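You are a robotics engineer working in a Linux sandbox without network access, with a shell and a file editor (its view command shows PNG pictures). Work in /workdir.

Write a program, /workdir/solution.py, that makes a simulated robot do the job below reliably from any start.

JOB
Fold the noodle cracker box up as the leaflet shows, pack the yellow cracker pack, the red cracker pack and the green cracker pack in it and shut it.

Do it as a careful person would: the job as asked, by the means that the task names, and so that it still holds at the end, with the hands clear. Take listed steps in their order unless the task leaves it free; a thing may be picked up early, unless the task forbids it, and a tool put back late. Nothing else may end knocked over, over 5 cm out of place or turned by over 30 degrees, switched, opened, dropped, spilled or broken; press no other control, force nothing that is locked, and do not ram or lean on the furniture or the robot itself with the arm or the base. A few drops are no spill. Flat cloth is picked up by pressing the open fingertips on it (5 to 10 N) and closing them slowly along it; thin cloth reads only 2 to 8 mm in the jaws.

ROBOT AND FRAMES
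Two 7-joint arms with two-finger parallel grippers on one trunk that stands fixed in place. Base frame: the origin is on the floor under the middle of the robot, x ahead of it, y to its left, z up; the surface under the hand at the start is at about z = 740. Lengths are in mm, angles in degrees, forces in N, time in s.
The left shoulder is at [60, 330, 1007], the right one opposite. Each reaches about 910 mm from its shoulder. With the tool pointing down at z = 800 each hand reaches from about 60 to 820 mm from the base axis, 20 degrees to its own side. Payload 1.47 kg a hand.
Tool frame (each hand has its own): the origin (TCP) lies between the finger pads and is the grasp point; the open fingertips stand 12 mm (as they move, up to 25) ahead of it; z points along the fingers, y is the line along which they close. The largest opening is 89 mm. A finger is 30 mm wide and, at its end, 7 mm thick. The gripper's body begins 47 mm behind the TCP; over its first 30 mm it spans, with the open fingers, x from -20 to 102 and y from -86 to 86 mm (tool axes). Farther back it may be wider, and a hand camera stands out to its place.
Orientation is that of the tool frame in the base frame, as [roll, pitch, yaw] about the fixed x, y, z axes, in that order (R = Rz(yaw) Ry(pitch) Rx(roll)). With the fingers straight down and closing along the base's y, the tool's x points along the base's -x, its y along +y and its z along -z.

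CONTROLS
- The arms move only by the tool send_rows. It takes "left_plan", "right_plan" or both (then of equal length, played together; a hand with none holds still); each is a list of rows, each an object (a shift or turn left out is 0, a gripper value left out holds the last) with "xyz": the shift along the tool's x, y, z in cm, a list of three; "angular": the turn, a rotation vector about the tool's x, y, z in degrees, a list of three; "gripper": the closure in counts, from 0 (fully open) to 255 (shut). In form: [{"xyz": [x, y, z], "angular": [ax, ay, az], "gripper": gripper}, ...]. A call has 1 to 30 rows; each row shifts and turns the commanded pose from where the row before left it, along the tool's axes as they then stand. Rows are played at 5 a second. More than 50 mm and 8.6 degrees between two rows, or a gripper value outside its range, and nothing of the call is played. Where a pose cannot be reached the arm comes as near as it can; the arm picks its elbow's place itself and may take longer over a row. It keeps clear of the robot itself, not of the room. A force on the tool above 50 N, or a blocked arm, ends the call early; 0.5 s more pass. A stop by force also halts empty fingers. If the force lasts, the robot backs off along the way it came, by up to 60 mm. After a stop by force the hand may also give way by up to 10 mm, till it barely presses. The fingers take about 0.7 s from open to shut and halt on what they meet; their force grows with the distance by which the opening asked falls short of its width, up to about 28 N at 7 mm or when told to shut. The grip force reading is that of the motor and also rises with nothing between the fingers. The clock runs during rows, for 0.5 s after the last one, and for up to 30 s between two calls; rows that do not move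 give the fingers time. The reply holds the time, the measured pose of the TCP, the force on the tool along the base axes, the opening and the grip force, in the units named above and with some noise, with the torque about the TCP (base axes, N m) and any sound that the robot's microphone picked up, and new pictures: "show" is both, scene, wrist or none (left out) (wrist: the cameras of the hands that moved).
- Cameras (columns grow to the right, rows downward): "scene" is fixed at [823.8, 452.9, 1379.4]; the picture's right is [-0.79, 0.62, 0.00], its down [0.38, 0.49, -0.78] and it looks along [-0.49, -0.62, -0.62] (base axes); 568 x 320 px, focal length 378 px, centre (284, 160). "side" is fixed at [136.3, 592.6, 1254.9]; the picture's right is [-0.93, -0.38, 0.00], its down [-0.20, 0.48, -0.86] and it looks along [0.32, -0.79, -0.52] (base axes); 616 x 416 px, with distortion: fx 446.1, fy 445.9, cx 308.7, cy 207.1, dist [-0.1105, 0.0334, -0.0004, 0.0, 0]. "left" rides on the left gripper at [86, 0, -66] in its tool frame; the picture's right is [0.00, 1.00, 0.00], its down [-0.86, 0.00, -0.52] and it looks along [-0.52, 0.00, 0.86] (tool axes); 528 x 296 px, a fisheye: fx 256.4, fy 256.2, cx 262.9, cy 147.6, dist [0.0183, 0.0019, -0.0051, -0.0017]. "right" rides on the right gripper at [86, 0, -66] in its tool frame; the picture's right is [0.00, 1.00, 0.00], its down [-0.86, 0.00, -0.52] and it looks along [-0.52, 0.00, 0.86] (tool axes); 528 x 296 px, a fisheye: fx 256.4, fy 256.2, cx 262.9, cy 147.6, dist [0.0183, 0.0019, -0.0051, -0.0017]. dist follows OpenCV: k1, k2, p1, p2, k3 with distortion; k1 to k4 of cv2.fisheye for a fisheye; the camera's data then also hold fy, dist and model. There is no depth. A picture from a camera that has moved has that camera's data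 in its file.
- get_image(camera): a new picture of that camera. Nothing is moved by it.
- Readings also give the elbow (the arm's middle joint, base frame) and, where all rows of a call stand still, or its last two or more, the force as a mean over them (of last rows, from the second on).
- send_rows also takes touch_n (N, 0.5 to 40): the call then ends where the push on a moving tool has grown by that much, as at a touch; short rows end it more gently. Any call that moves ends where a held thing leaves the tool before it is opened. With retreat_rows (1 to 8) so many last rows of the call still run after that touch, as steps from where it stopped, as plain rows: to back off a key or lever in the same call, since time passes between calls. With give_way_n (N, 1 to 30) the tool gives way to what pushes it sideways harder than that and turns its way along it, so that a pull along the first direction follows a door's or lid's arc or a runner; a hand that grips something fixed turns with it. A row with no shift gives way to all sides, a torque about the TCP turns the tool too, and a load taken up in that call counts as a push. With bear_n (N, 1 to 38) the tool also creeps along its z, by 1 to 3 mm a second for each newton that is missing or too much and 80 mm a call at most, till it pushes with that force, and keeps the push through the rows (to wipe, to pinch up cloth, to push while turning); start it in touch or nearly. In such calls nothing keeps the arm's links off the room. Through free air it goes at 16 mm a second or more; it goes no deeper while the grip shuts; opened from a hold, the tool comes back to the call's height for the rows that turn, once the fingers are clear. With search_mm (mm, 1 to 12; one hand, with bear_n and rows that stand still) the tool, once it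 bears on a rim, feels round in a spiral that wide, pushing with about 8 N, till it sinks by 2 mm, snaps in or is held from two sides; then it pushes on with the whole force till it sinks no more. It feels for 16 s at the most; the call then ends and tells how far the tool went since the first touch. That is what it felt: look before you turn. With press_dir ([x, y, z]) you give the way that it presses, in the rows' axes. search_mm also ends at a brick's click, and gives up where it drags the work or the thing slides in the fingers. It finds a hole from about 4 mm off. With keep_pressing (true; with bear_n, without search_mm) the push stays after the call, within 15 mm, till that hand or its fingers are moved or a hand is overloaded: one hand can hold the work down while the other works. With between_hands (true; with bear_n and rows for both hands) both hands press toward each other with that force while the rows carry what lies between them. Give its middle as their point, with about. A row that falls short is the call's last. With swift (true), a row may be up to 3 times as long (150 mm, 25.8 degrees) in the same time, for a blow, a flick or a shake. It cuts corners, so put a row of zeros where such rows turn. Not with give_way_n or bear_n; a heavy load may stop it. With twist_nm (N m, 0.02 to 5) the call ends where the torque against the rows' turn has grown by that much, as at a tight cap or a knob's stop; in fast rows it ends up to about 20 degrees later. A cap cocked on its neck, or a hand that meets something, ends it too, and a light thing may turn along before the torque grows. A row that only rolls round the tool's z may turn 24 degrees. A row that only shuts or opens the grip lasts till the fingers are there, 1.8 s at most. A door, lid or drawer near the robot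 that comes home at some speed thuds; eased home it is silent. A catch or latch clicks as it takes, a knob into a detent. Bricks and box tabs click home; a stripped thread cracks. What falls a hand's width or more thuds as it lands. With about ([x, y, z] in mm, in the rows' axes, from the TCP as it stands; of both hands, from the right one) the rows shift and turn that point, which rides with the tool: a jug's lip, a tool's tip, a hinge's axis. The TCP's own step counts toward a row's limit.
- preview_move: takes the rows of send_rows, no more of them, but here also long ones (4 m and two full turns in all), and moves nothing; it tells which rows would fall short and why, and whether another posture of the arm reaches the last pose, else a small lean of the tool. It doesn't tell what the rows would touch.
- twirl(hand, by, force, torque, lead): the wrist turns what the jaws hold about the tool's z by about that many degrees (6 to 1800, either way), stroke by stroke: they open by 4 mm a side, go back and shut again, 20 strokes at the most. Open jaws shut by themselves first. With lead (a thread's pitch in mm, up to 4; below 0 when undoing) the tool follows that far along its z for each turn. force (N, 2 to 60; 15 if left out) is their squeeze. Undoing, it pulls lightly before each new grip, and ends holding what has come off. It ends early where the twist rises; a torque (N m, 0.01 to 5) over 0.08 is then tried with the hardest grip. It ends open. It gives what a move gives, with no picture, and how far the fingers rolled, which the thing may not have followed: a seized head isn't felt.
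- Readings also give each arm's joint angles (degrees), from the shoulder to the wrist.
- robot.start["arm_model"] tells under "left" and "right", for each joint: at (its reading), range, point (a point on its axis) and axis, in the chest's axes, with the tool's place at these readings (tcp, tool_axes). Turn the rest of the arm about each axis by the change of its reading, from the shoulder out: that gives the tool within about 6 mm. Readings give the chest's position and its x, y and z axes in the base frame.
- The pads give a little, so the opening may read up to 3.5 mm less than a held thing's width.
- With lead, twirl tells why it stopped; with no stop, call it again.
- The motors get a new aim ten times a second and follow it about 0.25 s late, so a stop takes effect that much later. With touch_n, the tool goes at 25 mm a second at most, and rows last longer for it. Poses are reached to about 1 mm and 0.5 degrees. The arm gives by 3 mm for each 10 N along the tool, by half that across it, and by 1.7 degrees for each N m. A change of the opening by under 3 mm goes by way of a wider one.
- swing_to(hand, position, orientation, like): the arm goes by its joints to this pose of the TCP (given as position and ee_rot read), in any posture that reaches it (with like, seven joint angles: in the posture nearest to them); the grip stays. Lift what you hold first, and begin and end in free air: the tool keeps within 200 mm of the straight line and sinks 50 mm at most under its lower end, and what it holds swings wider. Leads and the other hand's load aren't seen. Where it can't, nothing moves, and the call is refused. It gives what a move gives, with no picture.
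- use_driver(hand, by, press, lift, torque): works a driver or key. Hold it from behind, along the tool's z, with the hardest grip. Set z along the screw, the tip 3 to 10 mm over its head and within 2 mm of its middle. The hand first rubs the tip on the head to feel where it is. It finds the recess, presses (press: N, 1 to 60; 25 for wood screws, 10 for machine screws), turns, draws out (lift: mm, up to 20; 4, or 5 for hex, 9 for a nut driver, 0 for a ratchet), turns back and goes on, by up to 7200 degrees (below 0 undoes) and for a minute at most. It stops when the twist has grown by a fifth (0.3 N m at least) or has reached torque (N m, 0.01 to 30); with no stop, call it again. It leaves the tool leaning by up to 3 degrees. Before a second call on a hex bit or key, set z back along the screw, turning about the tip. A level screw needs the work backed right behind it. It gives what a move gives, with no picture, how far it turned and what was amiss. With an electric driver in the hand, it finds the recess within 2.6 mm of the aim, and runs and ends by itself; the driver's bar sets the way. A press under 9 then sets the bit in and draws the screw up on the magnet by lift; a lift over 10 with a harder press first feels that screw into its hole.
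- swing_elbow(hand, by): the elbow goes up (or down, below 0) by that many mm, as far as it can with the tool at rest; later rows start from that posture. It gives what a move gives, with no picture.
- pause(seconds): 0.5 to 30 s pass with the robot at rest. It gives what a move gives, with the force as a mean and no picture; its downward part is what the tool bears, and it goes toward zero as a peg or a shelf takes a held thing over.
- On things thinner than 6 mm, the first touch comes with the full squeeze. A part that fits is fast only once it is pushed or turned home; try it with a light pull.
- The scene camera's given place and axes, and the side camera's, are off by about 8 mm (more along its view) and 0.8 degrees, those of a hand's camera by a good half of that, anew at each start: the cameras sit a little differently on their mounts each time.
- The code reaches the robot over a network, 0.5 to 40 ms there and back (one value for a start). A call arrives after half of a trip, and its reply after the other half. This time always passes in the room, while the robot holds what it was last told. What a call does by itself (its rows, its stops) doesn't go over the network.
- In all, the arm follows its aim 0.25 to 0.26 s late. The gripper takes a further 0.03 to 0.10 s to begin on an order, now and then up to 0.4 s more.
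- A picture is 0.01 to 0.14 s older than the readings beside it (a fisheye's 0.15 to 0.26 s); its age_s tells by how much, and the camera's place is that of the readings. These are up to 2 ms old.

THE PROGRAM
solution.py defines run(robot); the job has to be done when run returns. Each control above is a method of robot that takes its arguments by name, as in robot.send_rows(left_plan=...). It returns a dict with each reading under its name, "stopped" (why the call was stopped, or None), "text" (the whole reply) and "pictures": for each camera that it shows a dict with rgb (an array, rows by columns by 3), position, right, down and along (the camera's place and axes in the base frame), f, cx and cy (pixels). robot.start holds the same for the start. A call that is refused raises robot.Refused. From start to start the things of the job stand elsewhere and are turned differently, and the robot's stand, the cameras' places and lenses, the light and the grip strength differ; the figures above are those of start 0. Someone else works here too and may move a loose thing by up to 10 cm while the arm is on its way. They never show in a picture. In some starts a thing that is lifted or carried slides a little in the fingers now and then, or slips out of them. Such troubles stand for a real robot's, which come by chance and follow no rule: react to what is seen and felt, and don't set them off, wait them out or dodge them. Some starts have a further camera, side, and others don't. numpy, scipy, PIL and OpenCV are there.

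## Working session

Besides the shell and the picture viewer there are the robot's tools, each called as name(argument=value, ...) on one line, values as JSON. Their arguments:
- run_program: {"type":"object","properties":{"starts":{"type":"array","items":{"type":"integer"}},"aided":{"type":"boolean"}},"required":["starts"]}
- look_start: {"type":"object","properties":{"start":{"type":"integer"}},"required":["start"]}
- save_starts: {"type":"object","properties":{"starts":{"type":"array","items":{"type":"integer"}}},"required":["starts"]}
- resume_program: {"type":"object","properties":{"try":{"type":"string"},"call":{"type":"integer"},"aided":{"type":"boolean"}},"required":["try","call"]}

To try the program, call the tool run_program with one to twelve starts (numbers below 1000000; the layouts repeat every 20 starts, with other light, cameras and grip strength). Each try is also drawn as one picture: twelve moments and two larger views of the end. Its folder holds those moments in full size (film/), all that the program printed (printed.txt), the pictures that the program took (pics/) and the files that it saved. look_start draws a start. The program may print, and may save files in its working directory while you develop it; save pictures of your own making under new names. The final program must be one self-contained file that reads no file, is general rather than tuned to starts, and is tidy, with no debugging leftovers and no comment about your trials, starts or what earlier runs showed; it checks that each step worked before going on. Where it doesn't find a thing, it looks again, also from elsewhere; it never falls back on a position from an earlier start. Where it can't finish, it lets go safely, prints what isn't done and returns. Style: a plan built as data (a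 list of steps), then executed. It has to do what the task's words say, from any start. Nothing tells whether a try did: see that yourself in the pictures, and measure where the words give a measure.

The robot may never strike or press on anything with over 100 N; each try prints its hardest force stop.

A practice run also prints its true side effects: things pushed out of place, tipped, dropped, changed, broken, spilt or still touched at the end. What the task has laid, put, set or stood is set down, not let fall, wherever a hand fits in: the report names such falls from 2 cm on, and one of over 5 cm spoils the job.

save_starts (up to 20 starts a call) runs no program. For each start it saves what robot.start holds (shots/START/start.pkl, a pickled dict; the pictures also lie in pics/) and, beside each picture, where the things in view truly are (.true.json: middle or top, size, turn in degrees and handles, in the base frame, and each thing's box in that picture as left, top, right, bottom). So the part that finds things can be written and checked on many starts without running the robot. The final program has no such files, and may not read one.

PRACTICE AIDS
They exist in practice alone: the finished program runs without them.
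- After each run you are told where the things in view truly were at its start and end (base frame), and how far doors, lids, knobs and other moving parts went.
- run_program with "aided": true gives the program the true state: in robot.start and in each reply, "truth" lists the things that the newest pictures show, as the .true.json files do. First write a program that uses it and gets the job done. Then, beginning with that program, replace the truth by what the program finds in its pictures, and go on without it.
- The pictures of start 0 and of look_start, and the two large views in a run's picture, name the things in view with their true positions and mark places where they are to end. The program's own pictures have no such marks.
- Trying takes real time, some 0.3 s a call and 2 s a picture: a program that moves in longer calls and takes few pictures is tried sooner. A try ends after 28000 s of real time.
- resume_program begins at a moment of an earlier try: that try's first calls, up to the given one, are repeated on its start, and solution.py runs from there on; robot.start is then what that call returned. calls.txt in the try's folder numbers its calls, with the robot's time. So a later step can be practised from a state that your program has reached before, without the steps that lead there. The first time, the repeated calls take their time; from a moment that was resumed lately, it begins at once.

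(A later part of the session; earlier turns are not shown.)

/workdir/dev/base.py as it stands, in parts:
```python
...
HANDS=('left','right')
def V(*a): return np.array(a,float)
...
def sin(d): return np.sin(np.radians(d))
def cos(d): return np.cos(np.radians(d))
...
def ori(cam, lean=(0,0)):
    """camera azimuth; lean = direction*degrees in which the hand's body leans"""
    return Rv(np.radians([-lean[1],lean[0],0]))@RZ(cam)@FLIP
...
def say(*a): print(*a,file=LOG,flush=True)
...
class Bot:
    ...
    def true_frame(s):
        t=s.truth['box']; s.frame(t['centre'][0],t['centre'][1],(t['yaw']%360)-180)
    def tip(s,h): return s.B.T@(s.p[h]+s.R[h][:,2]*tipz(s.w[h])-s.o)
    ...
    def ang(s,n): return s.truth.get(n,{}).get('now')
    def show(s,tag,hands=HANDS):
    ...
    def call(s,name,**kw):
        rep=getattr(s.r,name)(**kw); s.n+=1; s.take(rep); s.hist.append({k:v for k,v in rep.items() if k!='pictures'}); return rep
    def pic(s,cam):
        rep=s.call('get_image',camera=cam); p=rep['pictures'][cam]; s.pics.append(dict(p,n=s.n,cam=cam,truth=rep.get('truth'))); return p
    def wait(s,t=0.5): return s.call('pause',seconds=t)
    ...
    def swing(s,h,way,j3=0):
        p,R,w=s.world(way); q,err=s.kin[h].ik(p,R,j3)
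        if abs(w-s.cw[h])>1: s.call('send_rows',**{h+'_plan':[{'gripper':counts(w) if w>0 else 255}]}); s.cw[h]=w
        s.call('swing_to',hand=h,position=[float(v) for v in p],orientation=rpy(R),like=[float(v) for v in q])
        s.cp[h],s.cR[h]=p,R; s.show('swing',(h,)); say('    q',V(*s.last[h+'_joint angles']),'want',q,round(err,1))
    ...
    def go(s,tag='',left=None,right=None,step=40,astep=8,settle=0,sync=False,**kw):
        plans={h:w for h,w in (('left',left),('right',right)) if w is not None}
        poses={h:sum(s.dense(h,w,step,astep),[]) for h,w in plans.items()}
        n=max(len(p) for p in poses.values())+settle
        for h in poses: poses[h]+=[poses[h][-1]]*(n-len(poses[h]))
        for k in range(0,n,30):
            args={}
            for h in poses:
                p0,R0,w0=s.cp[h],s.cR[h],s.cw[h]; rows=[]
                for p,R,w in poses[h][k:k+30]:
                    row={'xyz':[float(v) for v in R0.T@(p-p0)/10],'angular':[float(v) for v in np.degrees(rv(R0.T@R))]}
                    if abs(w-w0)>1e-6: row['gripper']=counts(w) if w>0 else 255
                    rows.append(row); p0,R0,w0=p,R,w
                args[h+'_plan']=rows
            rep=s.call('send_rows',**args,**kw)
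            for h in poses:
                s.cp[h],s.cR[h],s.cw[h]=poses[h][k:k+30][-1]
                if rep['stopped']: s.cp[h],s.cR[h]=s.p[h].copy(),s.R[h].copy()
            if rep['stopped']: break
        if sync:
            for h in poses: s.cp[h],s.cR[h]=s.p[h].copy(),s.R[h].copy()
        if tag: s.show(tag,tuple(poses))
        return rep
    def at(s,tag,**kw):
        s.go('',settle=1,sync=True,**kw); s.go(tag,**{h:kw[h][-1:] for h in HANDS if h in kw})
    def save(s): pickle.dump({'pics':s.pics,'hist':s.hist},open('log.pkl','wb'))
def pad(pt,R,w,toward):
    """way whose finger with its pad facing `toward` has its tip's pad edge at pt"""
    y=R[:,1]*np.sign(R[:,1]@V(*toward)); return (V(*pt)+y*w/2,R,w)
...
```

```bash
cd /workdir; d=$(ls -d runs/* | tail -1); tail -n +5 $d/log.txt
```

```text
 10 hold       L[61.3 37.6  2.4] F[-4.6  5.3 18.7] w0 box[ 0.9 -1.1  1. ]-0/0 
--- 5 0.8 5 80
 15 table      R[-113.5  -19.7    4.5] F[ 0.6 -1.2  2.5] w81 box[ 0.9 -1.1  1. ]-0/0  STOP:row 1 (right hand): the force on t
 17 near-3     R[-112.3  -19.4    5.3] F[-0.4 -0.7  0.1] w80 box[ 0.9 -1.1  1. ]-0/0 
 18 near-2     R[-111.   -19.     5.6] F[-0.1  0.8  0.2] w80 box[ 0.9 -1.1  1. ]-0/0 
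 19 near-1     R[-110.   -20.7    5.5] F[-0.1 -0.3  0.4] w80 box[ 0.9 -1.1  1. ]-0/0 
 20 near0      R[-108.6  -20.3    4.5] F[-0.2 -0.9 -0.7] w80 box[ 0.9 -1.1  1. ]-0/0 
 21 near1      R[-108.2  -20.9    4.7] F[0.6 0.2 0.7] w80 box[ 0.9 -1.1  1. ]-0/0 
 22 near2      R[-107.6  -20.1    4.7] F[-0.4  0.5 -0.1] w80 box[ 1.9 -1.2  1. ]-0/0 
 23 near3      R[-106.8  -19.5    5.3] F[-0.6  0.5  1.6] w81 box[ 1.9 -1.2  1. ]-0/0 
 24 near4      R[-105.9  -19.7    5.6] F[-2.4 -0.6  2.5] w81 box[ 1.9 -1.2  1. ]-0/0 
 25 near5      R[-105.4  -19.7    5.5] F[-3.5 -0.7  5.1] w82 box[ 1.9 -1.2  1. ]-0/0 RBE=0
 26 arc2       R[-104.8  -19.1    6.7] F[-0.9 -1.6  2. ] w81 box[ 1.9 -1.2  2. ]-0/0 RBE=0
 27 arc4       R[-104.1  -19.7    8.6] F[-1.9  0.2 -0.3] w81 box[ 1.9 -1.2  2. ]-0/0 RBE=0
 28 arc8       R[-104.6  -19.1   12.1] F[-0.1  0.3 -0.1] w81 box[ 1.9 -1.2  1. ]-0/0 RBE=0
 29 arc15      R[-103.1  -19.3   17.9] F[ 0.4 -0.2 -1. ] w81 box[ 1.9 -1.2  1. ]-0/0 RBE=0
 30 arc25      R[-100.   -19.9   24.6] F[-0.1 -0.2 -0.1] w81 box[ 1.9 -1.2  1. ]-0/0 RBE=0
--- 10 0.6 8 80
 35 table      R[-113.4  -19.4    8.6] F[0.8 1.4 0.2] w81 box[ 2.9 -1.3  1. ]-0/0  STOP:row 1 (right hand): the force on t
 37 near-3     R[-112.4  -20.3    9.4] F[ 0.3  0.1 -0.5] w81 box[ 2.9 -1.3  1. ]-0/0 
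 38 near-2     R[-111.   -20.4    9.4] F[-1.   0.8 -0.2] w81 box[ 2.9 -1.3  1. ]-0/0 
 39 near-1     R[-110.   -20.5    8.3] F[0.2 0.3 0.4] w81 box[ 2.9 -1.3  1. ]-0/0 
 40 near0      R[-108.4  -20.7    9.2] F[0.  0.3 0.4] w80 box[ 2.9 -1.3  1. ]-0/0 
 41 near1      R[-107.6  -20.2    9.1] F[-0.3  0.7  0.4] w80 box[ 2.9 -1.3  1. ]-0/0 
 42 near2      R[-106.2  -20.1    9.1] F[-0.3 -0.8  0.4] w80 box[ 2.9 -1.3  2. ]-0/0 
 43 near3      R[-106.1  -20.     9.1] F[0.1 0.1 0.7] w80 box[ 2.9 -1.3  2. ]-0/0 
 44 near4      R[-104.8  -20.     9.3] F[-0.8  0.9  2.6] w81 box[ 3.9 -1.4  1. ]-0/0 
 45 near5      R[-103.8  -19.7    9.6] F[-1.8  0.2  3.3] w81 box[ 4.9 -1.5  1. ]-0/0 
 46 near6      R[-103.4  -19.7    9.7] F[-2.6  0.6  3.3] w81 box[ 4.9 -1.5  1. ]-0/0 
 47 near7      R[-101.4  -20.    10. ] F[-1.4  1.8  3.5] w81 box[ 6.9 -1.7  2. ]-0/0 RS=-0 RBE=0
 48 near8      R[-101.4  -20.    10. ] F[-1.6  0.7  2.3] w81 box[ 6.9 -1.7  2. ]-0/0 RS=-0 RBE=0
 49 arc2       R[-100.7  -21.    11.5] F[-0.4 -0.2  0.5] w80 box[ 6.9 -1.7  2. ]-0/0 RBE=0
 50 arc4       R[-100.1  -20.3   12.6] F[-0.  -0.3  0. ] w80 box[ 6.9 -1.7  2. ]-0/0 RBE=0
 51 arc8       R[-99.6 -20.2  16.6] F[-0.2  0.4 -0.2] w80 box[ 6.9 -1.7  2. ]-0/0 RBE=0
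 52 arc15      R[-99.4 -20.2  21.3] F[-0.  -0.1  0.3] w80 box[ 6.9 -1.7  1. ]-0/0 RBE=0
 53 arc25      R[-97.  -19.9  29.2] F[-0.2 -0.3  0. ] w80 box[ 6.9 -1.7  1. ]-0/0 RBE=0
```

```bash
cd /workdir; cat > dev/e4.py <<'EOF'
def main(b):
    b.true_frame()
    L=ori(90)
    b.swing('left',((0,250,300),ori(0),0)); b.swing('right',((-100,-70,380),ori(0),0))
    b.go('',right=[((-80,-70,450),ori(0,(10,0)),0)]); b.pic('right')
    def probe(name,P,xs,zof):
        b.at('',right=P(xs[0],30)); b.at('',right=P(xs[0],6)); out=[]
        for x in xs:
            b.go('',right=P(x,6)+P(x,4.5),step=2)
            b.go('',right=P(x,-3),step=1,touch_n=2)
            t=b.tip('right')+zof; out.append(f"({t[0]-(b.B.T@(V(*b.truth['box']['centre'])-b.o))[0]:.1f},{t[2]:.1f},{b.F['right'][2]:.0f})")
            b.go('',right=P(x,6))
        say(name,' '.join(out))
        b.go('',right=P(x,30))
    R=ori(-90); probe('back',lambda x,z:[((x,-20,z),R,0)],[-160,-157,-156,-155,-154,-153,-152,-150,-140,-120],V(0,0,0))
    R1=ori(-90,(-5,0)); W=60; probe('pad',lambda x,z:[pad((x,-20,z),R1,W,(1,0,0))],[-153,-150,-149,-148,-147,-146,-145,-143],-V(cos(5),0,sin(5))*W/2)
    R2=ori(0); probe('side',lambda x,z:[((x,-20,z),R2,0)],[-168,-165,-164,-163,-162,-161,-160,-158,-155],V(0,0,0))
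    for a in (15,30,45):
        R3=ori(-90,(a,0)); probe(f'lean{a}',lambda x,z:[((x,0,z+3+7*sin(a)),R3,0)],[0],V(0,0,0))
    b.go('',right=[((0,0,150),ori(-90),20)])
    Rl=ori(90,(0,50)); b.at('',left=[((0,50,105),Rl,88)]); b.wait(); b.pic('left')
    b.go('',right=[((0,0,150),ori(0),20)]);b.wait(); b.pic('left'); b.pic('right')
EOF
cat dev/base.py dev/e4.py > solution.py
```

```text
(no output)
```

run_program(starts=[2], aided=true)

```text
start 2: the program ran to its end; ended at 155 s after 135 calls; force stops 0; side effects: none; picture: runs/009_start2/film.png
truly, at the start (base frame, mm): noodle cracker box middle [431.0, -72.0, 741.0], turned -174.0 degrees; yellow cracker pack middle [332.0, 180.0, 750.0], turned -6.0 degrees; noodle cracker box inside top [431.0, -73.0, 743.0], turned -174.0 degrees; red cracker pack middle [356.0, 298.0, 750.0], turned -158.0 degrees; green cracker pack middle [537.0, 257.0, 750.0], turned 62.0 degrees; noodle cracker box back wall middle [443.0, -182.0, 741.0], turned to -0.0 degrees (shut 90.0, open 0.0); noodle cracker box left side middle [556.0, -58.0, 741.0], turned to 0.0 degrees (shut 90.0, open 0.0); noodle cracker box left back ear middle [567.0, -168.0, 741.0], turned to 0.0 degrees (shut 90.0, open 0.0); noodle cracker box right side middle [306.0, -85.0, 741.0], turned to 0.0 degrees (shut 90.0, open 0.0); noodle cracker box right back ear middle [318.0, -195.0, 741.0], turned to 0.0 degrees (shut 90.0, open 0.0); noodle cracker box front wall middle [419.0, 38.0, 741.0], turned to -0.0 degrees (shut 90.0, open 0.0); bamboo slat middle [405.0, 392.0, 756.0], turned 0.0 degrees; noodle cracker box lid middle [454.0, -287.0, 741.0], turned to 0.0 degrees (shut 90.0, open 0.0); bamboo slat middle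 [405.0, 446.0, 756.0], turned 0.0 degrees; noodle cracker box wall top middle [416.0, 66.0, 741.0], turned to -0.0 degrees (shut 90.0, open 0.0); box leaflet middle [712.0, -77.0, 873.0], turned -93.0 degrees
truly, at the end (base frame, mm): noodle cracker box middle [433.0, -71.0, 741.0], turned -174.0 degrees; yellow cracker pack middle [332.0, 180.0, 750.0], turned -6.0 degrees; noodle cracker box inside top [433.0, -73.0, 743.0], turned -174.0 degrees; red cracker pack middle [356.0, 298.0, 750.0], turned -158.0 degrees; green cracker pack middle [537.0, 257.0, 750.0], turned 62.0 degrees; noodle cracker box front wall middle [421.0, 39.0, 742.0], turned to 0.0 degrees (shut 90.0, open 0.0); noodle cracker box wall top middle [418.0, 66.0, 742.0], turned to -0.0 degrees (shut 90.0, open 0.0); noodle cracker box inner wall middle [415.0, 93.0, 742.0], turned to -0.0 degrees (shut 90.0, open 0.0); noodle cracker box right front ear middle [296.0, 27.0, 742.0], turned to 0.1 degrees (shut 90.0, open 0.0); noodle cracker box right side middle [308.0, -85.0, 742.0], turned to 0.0 degrees (shut 90.0, open 0.0); noodle cracker box left front ear middle [546.0, 54.0, 742.0], turned to 0.0 degrees (shut 90.0, open 0.0); noodle cracker box left side middle [557.0, -58.0, 742.0], turned to 0.0 degrees (shut 90.0, open 0.0); noodle cracker box back wall middle [444.0, -182.0, 742.0], turned to 0.0 degrees (shut 90.0, open 0.0); noodle cracker box right back ear middle [319.0, -194.0, 742.0], turned to 0.1 degrees (shut 90.0, open 0.0); noodle cracker box left back ear middle [569.0, -168.0, 742.0], turned to 0.0 degrees (shut 90.0, open 0.0); noodle cracker box lid middle [455.0, -286.0, 742.0], turned to -0.0 degrees (shut 90.0, open 0.0)
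truly, parts that move: noodle cracker box back wall turns from 90 (shut) to 0 (open) degrees: -0 at the start, -0 to -0 on the way, 0 at the end; noodle cracker box left side turns from 90 (shut) to 0 (open) degrees: 0 at the start, 0 to 0 on the way, 0 at the end; noodle cracker box left back ear turns from 90 (shut) to 0 (open) degrees: 0 at the start, 0 to 0 on the way, 0 at the end; noodle cracker box right side turns from 90 (shut) to 0 (open) degrees: 0 at the start, -0.1 to 0 on the way, 0 at the end; noodle cracker box right back ear turns from 90 (shut) to 0 (open) degrees: 0 at the start, 0 to 0.1 on the way, 0.1 at the end; noodle cracker box front wall turns from 90 (shut) to 0 (open) degrees: -0 at the start, -0 to -0 on the way, 0 at the end; noodle cracker box lid turns from 90 (shut) to 0 (open) degrees: 0 at the start, 0 to 0 on the way, -0 at the end; noodle cracker box wall top turns from 90 (shut) to 0 (open) degrees: -0 at the start, -0 to -0 on the way, -0 at the end
```

```bash
cd /workdir; d=$(ls -d runs/* | tail -1); tail -n +5 $d/log.txt; cat > dev/view.py <<'EOF'
import pickle,cv2,numpy as np,sys,glob
d=sorted(glob.glob('/workdir/runs/*'))[-1] if sys.argv[1]=='-' else glob.glob('/workdir/runs/'+sys.argv[1]+'*')[0]
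P=pickle.load(open(d+'/log.pkl','rb'))['pics']
idx=[int(a) for a in sys.argv[3:]] or range(len(P)); sc=float(sys.argv[2])
ims=[]
for i in idx:
    im=cv2.resize(P[i]['rgb'],(int(528*sc),int(296*sc)),interpolation=cv2.INTER_CUBIC)
    if P[i]['cam'] in('left','right'): im=im[::-1,::-1].copy()
    cv2.putText(im,f"{i}:{P[i]['n']}{P[i]['cam']}",(5,15),0,0.5,(255,0,255),1); ims.append(im)
k=2 if sc>1.1 else 3
k=min(k,len(ims))
while len(ims)%k: ims.append(ims[0]*0)
cv2.imwrite('/workdir/pics/v.png',np.vstack([np.hstack(ims[i:i+k]) for i in range(0,len(ims),k)])[...,::-1])
EOF
python3 dev/view.py - 1.5 1 2 3
```

```text
back (-160.0,-0.2,1) (-156.9,-0.1,-0) (-155.7,2.0,1) (-155.4,1.8,0) (-153.3,2.7,0) (-153.1,2.7,1) (-151.6,3.0,-0) (-149.3,2.9,-0) (-141.2,2.9,1) (-120.0,2.9,0)
pad (-153.7,1.0,1) (-149.8,0.7,0) (-149.0,0.7,1) (-148.8,0.8,0) (-148.2,2.7,0) (-145.9,3.6,0) (-146.1,3.3,0) (-144.7,3.7,0)
side (-169.4,-0.2,0) (-166.1,-0.2,0) (-165.6,-0.2,-0) (-162.8,2.7,-0) (-163.6,3.0,1) (-161.5,2.8,-1) (-160.9,2.9,2) (-159.4,2.7,0) (-157.2,2.6,0)
lean15 (-2.9,3.9,1)
lean30 (-2.6,5.2,0)
lean45 (-2.1,6.3,1)
```

View /workdir/pics/v.png

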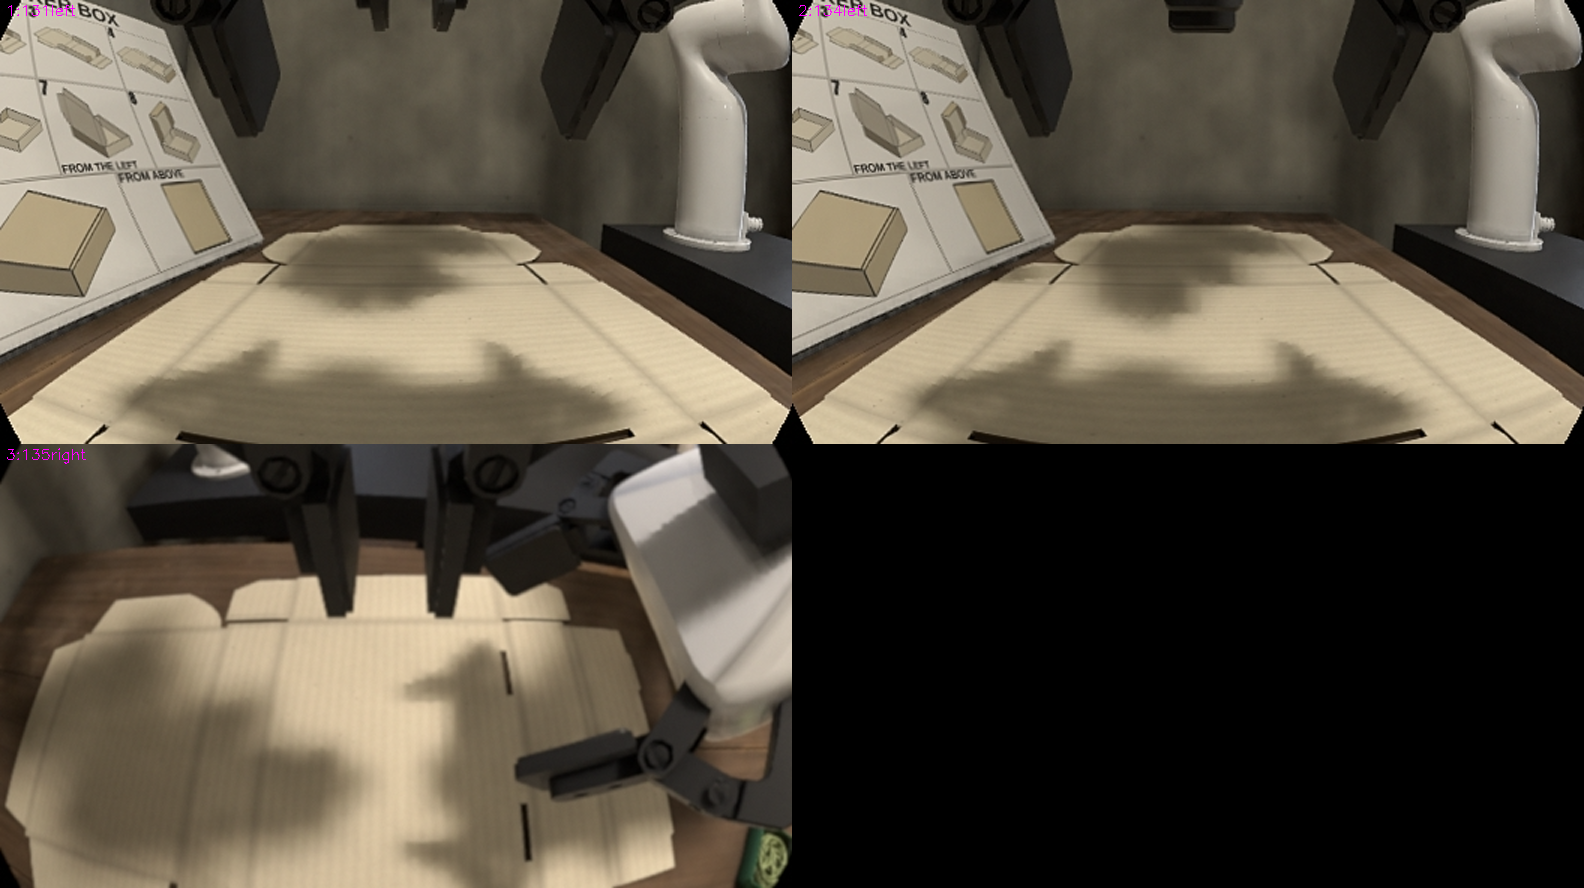

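```bash
cd /workdir; cat > dev/e3.py <<'EOF'
def main(b):
    b.true_frame()
    L=ori(90)
    b.swing('left',((0,250,300),ori(0),0)); b.swing('right',((-100,-70,380),ori(0),0))
    b.go('',right=[((-80,-70,450),ori(0,(10,0)),0)]); b.pic('right')
    b.at('',left=[((60,60,12),L,0)])
    b.go('',left=[((60,60,0),L,0)],touch_n=3)
    b.go('hold',left=[(b.tip('left')-V(0,0,12),L,0)],settle=3)
    for name,R,W,off in [('back',ori(-90),0,6),('side',ori(0,(-3,0)),0,14.5),('pad',ori(-90,(-8,0)),30,-1),('pad',ori(-90,(-3,0)),70,-1)]:
        say('---',name)
        P=lambda x,z:[pad((x-off,-30,z),R,W,(1,0,0))]
        e=-150+(b.B.T@(V(*b.truth['box']['centre'])-b.o))[0]
        b.at('',right=P(e-4,40))
        b.at('',right=P(e-4,6))
        b.go('table',right=P(e-4,-3),touch_n=2)
        z=b.tip('right')[2]-P(0,0)[0][0][2]-0.6
        for x in np.arange(e-2,e+5,1.5):
            b.go(f'near{x-e:.0f}',right=P(x,z),step=1,settle=2)
        for a in (2,4,7,12,25):
            b.go(f'arc{a}',right=P(x+48.3*(1-cos(a))+0.5,z+48.3*sin(a)),step=2,settle=2)
        if b.ang('right side')>10: break
    else: return
    for a in (35,45,55):
        b.go(f'arc{a}',right=P(x+48.3*(1-cos(a)),z+48.3*sin(a)),step=2,settle=3)
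    b.pic('right')
    b.go('back',right=P(-160,30),settle=3)
    b.go('',right=P(-160,70))
    R=ori(-90); T=lambda x,z:[((x,-20,z),R,0)]
    b.go('',right=T(-165,70))
    for x,z in [(-108,30),(-100,30),(-90,30),(-80,25),(-70,18)]:
        b.go('',right=T(-165,8))
        b.go(f'push',right=T(-140,10)+T(-120,28)+T(x,z),step=5,settle=3)
        b.go('off',right=T(-120,35)+T(-165,30),step=10,settle=3)
        b.wait(5); b.show('later',())
EOF
cat dev/base.py dev/e3.py > solution.py
```

```text
(no output)
```

run_program(starts=[2], aided=true)

```text
start 2: the program ran to its end; ended at 99 s after 70 calls; force stops 0; side effects: gift box is still touched; picture: runs/010_start2/film.png
truly, at the start (base frame, mm): noodle cracker box middle [431.0, -72.0, 741.0], turned -174.0 degrees; yellow cracker pack middle [332.0, 180.0, 750.0], turned -6.0 degrees; noodle cracker box inside top [431.0, -73.0, 743.0], turned -174.0 degrees; red cracker pack middle [356.0, 298.0, 750.0], turned -158.0 degrees; green cracker pack middle [537.0, 257.0, 750.0], turned 62.0 degrees; noodle cracker box back wall middle [443.0, -182.0, 741.0], turned to -0.0 degrees (shut 90.0, open 0.0); noodle cracker box left side middle [556.0, -58.0, 741.0], turned to 0.0 degrees (shut 90.0, open 0.0); noodle cracker box left back ear middle [567.0, -168.0, 741.0], turned to 0.0 degrees (shut 90.0, open 0.0); noodle cracker box right side middle [306.0, -85.0, 741.0], turned to 0.0 degrees (shut 90.0, open 0.0); noodle cracker box right back ear middle [318.0, -195.0, 741.0], turned to 0.0 degrees (shut 90.0, open 0.0); noodle cracker box front wall middle [419.0, 38.0, 741.0], turned to -0.0 degrees (shut 90.0, open 0.0); bamboo slat middle [405.0, 392.0, 756.0], turned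 0.0 degrees; noodle cracker box lid middle [454.0, -287.0, 741.0], turned to 0.0 degrees (shut 90.0, open 0.0); bamboo slat middle [405.0, 446.0, 756.0], turned 0.0 degrees; noodle cracker box wall top middle [416.0, 66.0, 741.0], turned to -0.0 degrees (shut 90.0, open 0.0); box leaflet middle [712.0, -77.0, 873.0], turned -93.0 degrees
truly, at the end (base frame, mm): noodle cracker box middle [444.0, -73.0, 741.0], turned -174.0 degrees; yellow cracker pack middle [332.0, 180.0, 750.0], turned -6.0 degrees; noodle cracker box inside top [444.0, -75.0, 743.0], turned -174.0 degrees; red cracker pack middle [356.0, 298.0, 750.0], turned -158.0 degrees; green cracker pack middle [537.0, 257.0, 750.0], turned 62.0 degrees; noodle cracker box right side middle [319.0, -86.0, 742.0], turned to 0.0 degrees (shut 90.0, open 0.0); noodle cracker box front wall middle [433.0, 37.0, 742.0], turned to 0.0 degrees (shut 90.0, open 0.0); noodle cracker box right back ear middle [331.0, -195.0, 742.0], turned to 0.0 degrees (shut 90.0, open 0.0); noodle cracker box wall top middle [430.0, 65.0, 742.0], turned to -0.0 degrees (shut 90.0, open 0.0); noodle cracker box left front ear middle [557.0, 52.0, 742.0], turned to 0.0 degrees (shut 90.0, open 0.0); noodle cracker box left side middle [569.0, -60.0, 742.0], turned to 0.0 degrees (shut 90.0, open 0.0); noodle cracker box inner wall middle [427.0, 91.0, 742.0], turned to -0.0 degrees (shut 90.0, open 0.0); noodle cracker box back wall middle [455.0, -183.0, 741.0], turned to -0.0 degrees (shut 90.0, open 0.0); noodle cracker box right front ear middle [308.0, 26.0, 742.0], turned to 0.0 degrees (shut 90.0, open 0.0); noodle cracker box left back ear middle [580.0, -170.0, 742.0], turned to 0.0 degrees (shut 90.0, open 0.0); noodle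 cracker box right lid wing middle [352.0, -303.0, 741.0], turned to 0.0 degrees (shut 90.0, open 0.0)
truly, parts that move: noodle cracker box back wall turns from 90 (shut) to 0 (open) degrees: -0 at the start, -0 to -0 on the way, -0 at the end; noodle cracker box left side turns from 90 (shut) to 0 (open) degrees: 0 at the start, 0 to 0 on the way, 0 at the end; noodle cracker box left back ear turns from 90 (shut) to 0 (open) degrees: 0 at the start, 0 to 0 on the way, 0 at the end; noodle cracker box right side turns from 90 (shut) to 0 (open) degrees: 0 at the start, 0 to 0 on the way, 0 at the end; noodle cracker box right back ear turns from 90 (shut) to 0 (open) degrees: 0 at the start, 0 to 0 on the way, 0 at the end; noodle cracker box front wall turns from 90 (shut) to 0 (open) degrees: -0 at the start, -0 to -0 on the way, 0 at the end; noodle cracker box lid turns from 90 (shut) to 0 (open) degrees: 0 at the start, 0 to 0 on the way, 0 at the end; noodle cracker box wall top turns from 90 (shut) to 0 (open) degrees: -0 at the start, -0 to -0 on the way, -0 at the end
```

```bash
cd /workdir; d=$(ls -d runs/* | tail -1); tail -n +5 $d/log.txt
```

```text
 10 hold       L[60.8 57.7  2.4] F[-4.8  5.7 19.3] w0 box[ 0.9 -1.1  1. ]-0/0 
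--- back
 15 table      R[-160.   -29.4   -0.1] F[-0.1 -0.4 -0.2] w0 box[ 0.9 -1.1  1. ]-0/0  STOP:row 1 (right hand): the force on t
 16 near-2     R[-157.3  -29.9   -0.1] F[-0.4 -0.   0.4] w0 box[ 0.9 -1.1  1. ]-0/0 
 17 near-0     R[-156.3  -30.1   -0.2] F[-2.1  0.5  3.3] w0 box[ 0.9 -1.1  1. ]-0/0 
 18 near1      R[-154.5  -30.4   -0.1] F[-2.8  0.9  3.8] w0 box[ 0.9 -1.1  2. ]-0/0 
 19 near2      R[-154.5  -30.3   -0.1] F[-4.3 -0.3  5.5] w0 box[ 1.9 -1.2  1. ]-0/0 
 20 near4      R[-152.6  -31.    -0.1] F[-4.1 -0.7  6. ] w0 box[ 2.9 -1.3  2. ]-0/0 
 21 arc2       R[-151.1  -31.     1. ] F[-0.6 -0.3  0.1] w0 box[ 3.9 -1.4  2. ]-0/0 
 22 arc4       R[-151.3  -30.9    2.2] F[-0.1  0.  -0.2] w0 box[ 3.9 -1.4  2. ]-0/0 
 23 arc7       R[-150.3  -30.5    4.9] F[ 0.1 -0.4  0.1] w0 box[ 3.9 -1.4  2. ]-0/0 
 24 arc12      R[-149.5  -30.7    9. ] F[0.2 0.3 0.1] w0 box[ 3.9 -1.4  2. ]-0/0 
 25 arc25      R[-145.   -30.8   19.8] F[ 0.2 -0.1 -0.1] w0 box[ 3.9 -1.4  1. ]-0/0 
--- side
 30 table      R[-164.7  -30.1    0.6] F[-0.4 -0.6 -0.2] w0 box[ 4.9 -1.5  1. ]-0/0  STOP:row 1 (right hand): the force on t
 31 near-2     R[-162.9  -30.4    0.6] F[ 0.2 -0.3  0.1] w0 box[ 4.9 -1.5  1. ]-0/0 
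 32 near-0     R[-161.6  -31.4    0.8] F[0.3 0.3 0.2] w0 box[ 4.9 -1.5  1. ]-0/0 
 33 near1      R[-160.2  -31.3    0.6] F[0.3 0.3 0.1] w0 box[ 4.9 -1.5  1. ]-0/0 
 34 near2      R[-158.4  -31.     0.7] F[-0.3 -0.1  0.5] w0 box[ 5.9 -1.6  2. ]-0/0 
 35 near4      R[-158.4  -31.     0.7] F[-0.1 -0.2  0.2] w0 box[ 5.9 -1.6  2. ]-0/0 
 36 arc2       R[-157.   -31.3    2. ] F[-0.3  0.2  0. ] w0 box[ 7.9 -1.8  2. ]-0/0 
 37 arc4       R[-156.3  -30.7    4.4] F[-0.1  0.1  0.3] w0 box[ 7.9 -1.8  2. ]-0/0 
 38 arc7       R[-156.8  -30.5    7. ] F[-0.2  0.3 -0.2] w0 box[ 7.9 -1.8  2. ]-0/0 
 39 arc12      R[-155.7  -30.6   11.3] F[0.3 0.1 0. ] w0 box[ 7.9 -1.8  2. ]-0/0 
 40 arc25      R[-151.   -30.2   21.3] F[ 0.3 -0.2 -0. ] w0 box[ 7.9 -1.8  1. ]-0/0 
--- pad
 45 table      R[-129.2  -30.2    2.9] F[0.  0.4 0.7] w30 box[ 7.9 -1.8  2. ]-0/0  STOP:row 1 (right hand): the force on t
 46 near-2     R[-129.3  -30.3    2.9] F[ 0.1  0.2 -0.1] w30 box[ 7.9 -1.8  1. ]-0/0 
 47 near-0     R[-129.3  -30.3    2.9] F[-0.1  0.1  0. ] w30 box[ 7.9 -1.8  1. ]-0/0 
 48 near1      R[-126.8  -30.3    2.9] F[-0.3  0.2  0. ] w30 box[ 7.9 -1.8  2. ]-0/0 
 49 near2      R[-125.2  -30.8    3. ] F[-0.6 -0.2  0.8] w30 box[ 8.8 -1.9  2. ]-0/0 
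 50 near4      R[-124.7  -30.     3.1] F[-0.4 -0.2  0.5] w30 box[ 9.8 -2.   2. ]-0/0 
 51 arc2       R[-123.1  -30.     4.9] F[-0.   0.2  0.5] w30 box[ 9.8 -2.   1. ]-0/0 
 52 arc4       R[-123.   -30.2    6.6] F[ 0.2  0.1 -0.3] w30 box[ 9.8 -2.   2. ]-0/0 
 53 arc7       R[-123.2  -29.9    9.2] F[-0.2 -0.1  0.2] w30 box[ 9.8 -2.   1. ]-0/0 
 54 arc12      R[-122.7  -30.1   12.4] F[0.2 0.2 0.2] w30 box[ 9.8 -2.   1. ]-0/0 
 55 arc25      R[-118.8  -30.7   23.2] F[ 0.3 -0.3  0. ] w30 box[ 9.8 -2.   1. ]-0/0 
--- pad
 60 table      R[-108.5  -30.4    2.3] F[0.1 0.5 2.5] w70 box[10.8 -2.1  1. ]-0/0  STOP:row 1 (right hand): the force on t
 61 near-2     R[-107.9  -30.2    2.1] F[-2.2 -0.3  5.2] w71 box[10.8 -2.1  1. ]-0/0 
 62 near-0     R[-106.4  -29.7    2.2] F[-1.8 -0.9  4.8] w71 box[10.8 -2.1  1. ]-0/0 
 63 near1      R[-106.   -29.7    1.8] F[-4.6 -0.5  7.6] w72 box[10.8 -2.1  1. ]-0/0 
 64 near2      R[-104.7  -29.7    2.1] F[-3.1 -0.4  5.5] w71 box[10.8 -2.1  1. ]-0/0 
 65 near4      R[-102.5  -29.8    2. ] F[-3.1 -0.   6.1] w71 box[10.8 -2.1  2. ]-0/0 
 66 arc2       R[-102.4  -29.8    1.9] F[-2.1  0.2  3.6] w71 box[10.8 -2.1  2. ]-0/0 
 67 arc4       R[-101.1  -30.2    3.7] F[-0.1  0.2  0. ] w70 box[12.8 -2.4  2. ]-0/0 
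 68 arc7       R[-101.2  -29.9    6.9] F[ 0.2 -0.1  0.1] w70 box[12.8 -2.4  2. ]-0/0 
 69 arc12      R[-100.4  -30.9    9.9] F[ 0.1 -0.1 -0.1] w70 box[12.8 -2.4  2. ]-0/0 
 70 arc25      R[-96.3 -30.6  21.8] F[ 0.5 -0.3  0.1] w70 box[12.8 -2.4  1. ]-0/0 
```

```bash
cd /workdir; python3 -c "
import pickle,numpy as np
h=pickle.load(open('runs/010_start2/log.pkl','rb'))['hist']
for i in list(range(8,24,2))+[30,33,35,39,45,50,55,60,66,69]:
    r=h[i]; bx=[t for t in r['truth'] if t['name']=='noodle cracker box'][0]
    print(i+1,r['clock'],r['left_position'],r['left_ee_rot'],r.get('left_mean force',r['left_wrist_force']),r['left_torque'],bx['centre'])
"
```

```text
9 17.6 [483.8, -7.0, 767.3] [179.8, -0.2, 96.0] [0.5, -0.7, 0.9] [-0.01, 0.01, 0.03] [431.0, -72.0, 741.0]
11 22.3 [485.5, -8.4, 766.9] [179.8, 0.2, 96.0] [-4.7, 5.8, 19.1] [0.19, 0.08, 0.02] [432.0, -73.0, 741.0]
13 23.9 [485.6, -8.5, 766.9] [179.8, 0.2, 96.0] [-5.4, 5.6, 19.2] [0.17, 0.15, 0.04] [432.0, -73.0, 741.0]
15 25.7 [485.6, -8.3, 767.2] [179.8, 0.2, 96.0] [-1.0, 0.9, 2.7] [0.04, 0.04, 0.0] [432.0, -73.0, 741.0]
17 28.8 [485.6, -8.5, 767.2] [179.8, 0.2, 96.0] [0.2, -0.26, 0.91] [0.01, -0.06, 0.04] [432.0, -73.0, 741.0]
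19 31.4 [485.6, -8.4, 767.2] [179.8, 0.2, 96.0] [0.1, 0.53, 0.96] [0.06, -0.07, -0.01] [433.0, -73.0, 741.0]
21 33.8 [485.6, -8.5, 767.2] [179.8, 0.2, 96.0] [-0.03, 0.51, 1.04] [0.02, -0.02, -0.01] [435.0, -73.0, 742.0]
23 36.2 [485.6, -8.5, 767.2] [179.8, 0.2, 96.0] [-0.11, 0.16, 1.26] [0.02, -0.01, 0.02] [435.0, -73.0, 742.0]
31 48.0 [485.5, -8.5, 767.3] [179.8, 0.2, 96.0] [-0.09, 0.1, 0.14] [0.0, 0.0, -0.04] [436.0, -73.0, 741.0]
34 51.9 [485.5, -8.5, 767.3] [179.8, 0.2, 96.0] [-0.09, -0.14, 0.06] [0.0, 0.02, -0.02] [437.0, -73.0, 742.0]
36 54.3 [485.5, -8.5, 767.3] [179.8, 0.2, 96.0] [-0.21, 0.09, -0.04] [0.01, 0.0, 0.0] [439.0, -73.0, 742.0]
40 60.4 [485.6, -8.5, 767.3] [179.8, 0.2, 96.0] [0.32, -0.01, 0.25] [0.0, -0.01, 0.02] [439.0, -73.0, 741.0]
46 68.2 [485.5, -8.5, 767.3] [179.8, 0.2, 96.0] [-0.09, 0.16, -0.14] [-0.02, 0.01, 0.02] [439.0, -73.0, 741.0]
51 74.6 [485.5, -8.5, 767.3] [179.8, 0.2, 96.0] [-0.15, -0.23, 0.13] [-0.03, -0.01, -0.05] [441.0, -73.0, 741.0]
56 81.6 [485.5, -8.6, 767.3] [179.8, 0.2, 96.0] [-0.1, 0.3, -0.9] [0.02, 0.03, 0.01] [441.0, -73.0, 741.0]
61 86.5 [485.5, -8.5, 767.3] [179.8, 0.2, 96.0] [-0.38, -0.03, -0.44] [-0.01, -0.01, 0.04] [442.0, -73.0, 741.0]
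67 94.0 [485.5, -8.5, 767.3] [179.8, 0.2, 96.0] [-0.15, 0.03, 0.22] [0.0, 0.0, -0.04] [444.0, -73.0, 742.0]
70 98.9 [485.5, -8.5, 767.3] [179.8, 0.2, 96.0] [-0.11, 0.09, 0.09] [0.02, 0.01, 0.01] [444.0, -73.0, 741.0]
```

```bash
cd /workdir
python3 - <<'EOF'
s=open('dev/base.py').read()
s=s.replace("    def save(s):","""    def hold(s,h,pt,R,N=15,w=0):
        s.at('',**{h:[(V(*pt)+V(0,0,5),R,w)]})
        s.call('send_rows',**{h+'_plan':[{}]*3},bear_n=N,keep_pressing=True)
        s.cp[h],s.cR[h]=s.p[h].copy(),s.R[h].copy(); s.show('hold',(h,))
    def save(s):""")
s=s.replace("        if tag: s.show(tag,tuple(poses))","        if tag: s.show(tag,tuple(poses) if not s.both else HANDS)").replace("s.n=0;","s.n=0; s.both=False;")
open('dev/base.py','w').write(s)
s=open('dev/e3.py').read()
a=s.index("    b.at('',left=[((60,60,12)"); e=s.index("    for name")
s=s[:a]+"    b.hold('left',(60,60,3),L,20); b.both=True\n"+s[e:]
open('dev/e3.py','w').write(s)
EOF
cat dev/base.py dev/e3.py > solution.py
```

```text
(no output)
```

run_program(starts=[2], aided=true)

```text
start 2: the program ran to its end; ended at 96 s after 69 calls; force stops 1, the hardest at 50 N; side effects: gift box is still touched; picture: runs/011_start2/film.png
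truly, at the start (base frame, mm): noodle cracker box middle [431.0, -72.0, 741.0], turned -174.0 degrees; yellow cracker pack middle [332.0, 180.0, 750.0], turned -6.0 degrees; noodle cracker box inside top [431.0, -73.0, 743.0], turned -174.0 degrees; red cracker pack middle [356.0, 298.0, 750.0], turned -158.0 degrees; green cracker pack middle [537.0, 257.0, 750.0], turned 62.0 degrees; noodle cracker box back wall middle [443.0, -182.0, 741.0], turned to -0.0 degrees (shut 90.0, open 0.0); noodle cracker box left side middle [556.0, -58.0, 741.0], turned to 0.0 degrees (shut 90.0, open 0.0); noodle cracker box left back ear middle [567.0, -168.0, 741.0], turned to 0.0 degrees (shut 90.0, open 0.0); noodle cracker box right side middle [306.0, -85.0, 741.0], turned to 0.0 degrees (shut 90.0, open 0.0); noodle cracker box right back ear middle [318.0, -195.0, 741.0], turned to 0.0 degrees (shut 90.0, open 0.0); noodle cracker box front wall middle [419.0, 38.0, 741.0], turned to -0.0 degrees (shut 90.0, open 0.0); bamboo slat middle [405.0, 392.0, 756.0], turned 0.0 degrees; noodle cracker box lid middle [454.0, -287.0, 741.0], turned to 0.0 degrees (shut 90.0, open 0.0); bamboo slat middle [405.0, 446.0, 756.0], turned 0.0 degrees; noodle cracker box wall top middle [416.0, 66.0, 741.0], turned to -0.0 degrees (shut 90.0, open 0.0); box leaflet middle [712.0, -77.0, 873.0], turned -93.0 degrees
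truly, at the end (base frame, mm): noodle cracker box middle [445.0, -74.0, 742.0], turned -174.0 degrees; yellow cracker pack middle [332.0, 180.0, 750.0], turned -6.0 degrees; noodle cracker box inside top [445.0, -76.0, 743.0], turned -174.0 degrees; red cracker pack middle [356.0, 298.0, 750.0], turned -158.0 degrees; green cracker pack middle [537.0, 257.0, 750.0], turned 62.0 degrees; noodle cracker box right side middle [320.0, -87.0, 742.0], turned to 0.0 degrees (shut 90.0, open 0.0); noodle cracker box front wall middle [433.0, 36.0, 742.0], turned to 0.0 degrees (shut 90.0, open 0.0); noodle cracker box right back ear middle [331.0, -197.0, 742.0], turned to 0.0 degrees (shut 90.0, open 0.0); noodle cracker box wall top middle [431.0, 63.0, 742.0], turned to -0.0 degrees (shut 90.0, open 0.0); noodle cracker box left front ear middle [558.0, 51.0, 742.0], turned to 0.0 degrees (shut 90.0, open 0.0); noodle cracker box left side middle [570.0, -61.0, 742.0], turned to 0.0 degrees (shut 90.0, open 0.0); noodle cracker box inner wall middle [428.0, 90.0, 742.0], turned to -0.0 degrees (shut 90.0, open 0.0); noodle cracker box right front ear middle [308.0, 25.0, 742.0], turned to 0.0 degrees (shut 90.0, open 0.0); noodle cracker box back wall middle [456.0, -184.0, 741.0], turned to -0.0 degrees (shut 90.0, open 0.0); noodle cracker box left back ear middle [581.0, -171.0, 742.0], turned to 0.0 degrees (shut 90.0, open 0.0); noodle cracker box right lid wing middle [352.0, -304.0, 742.0], turned to 0.0 degrees (shut 90.0, open 0.0)
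truly, parts that move: noodle cracker box back wall turns from 90 (shut) to 0 (open) degrees: -0 at the start, -0 to -0 on the way, -0 at the end; noodle cracker box left side turns from 90 (shut) to 0 (open) degrees: 0 at the start, 0 to 0 on the way, 0 at the end; noodle cracker box left back ear turns from 90 (shut) to 0 (open) degrees: 0 at the start, 0 to 0 on the way, 0 at the end; noodle cracker box right side turns from 90 (shut) to 0 (open) degrees: 0 at the start, 0 to 1.1 on the way, 0 at the end; noodle cracker box right back ear turns from 90 (shut) to 0 (open) degrees: 0 at the start, 0 to 0 on the way, 0 at the end; noodle cracker box front wall turns from 90 (shut) to 0 (open) degrees: -0 at the start, -0 to -0 on the way, 0 at the end; noodle cracker box lid turns from 90 (shut) to 0 (open) degrees: 0 at the start, 0 to 0 on the way, 0 at the end; noodle cracker box wall top turns from 90 (shut) to 0 (open) degrees: -0 at the start, -0 to -0 on the way, -0 at the end
```

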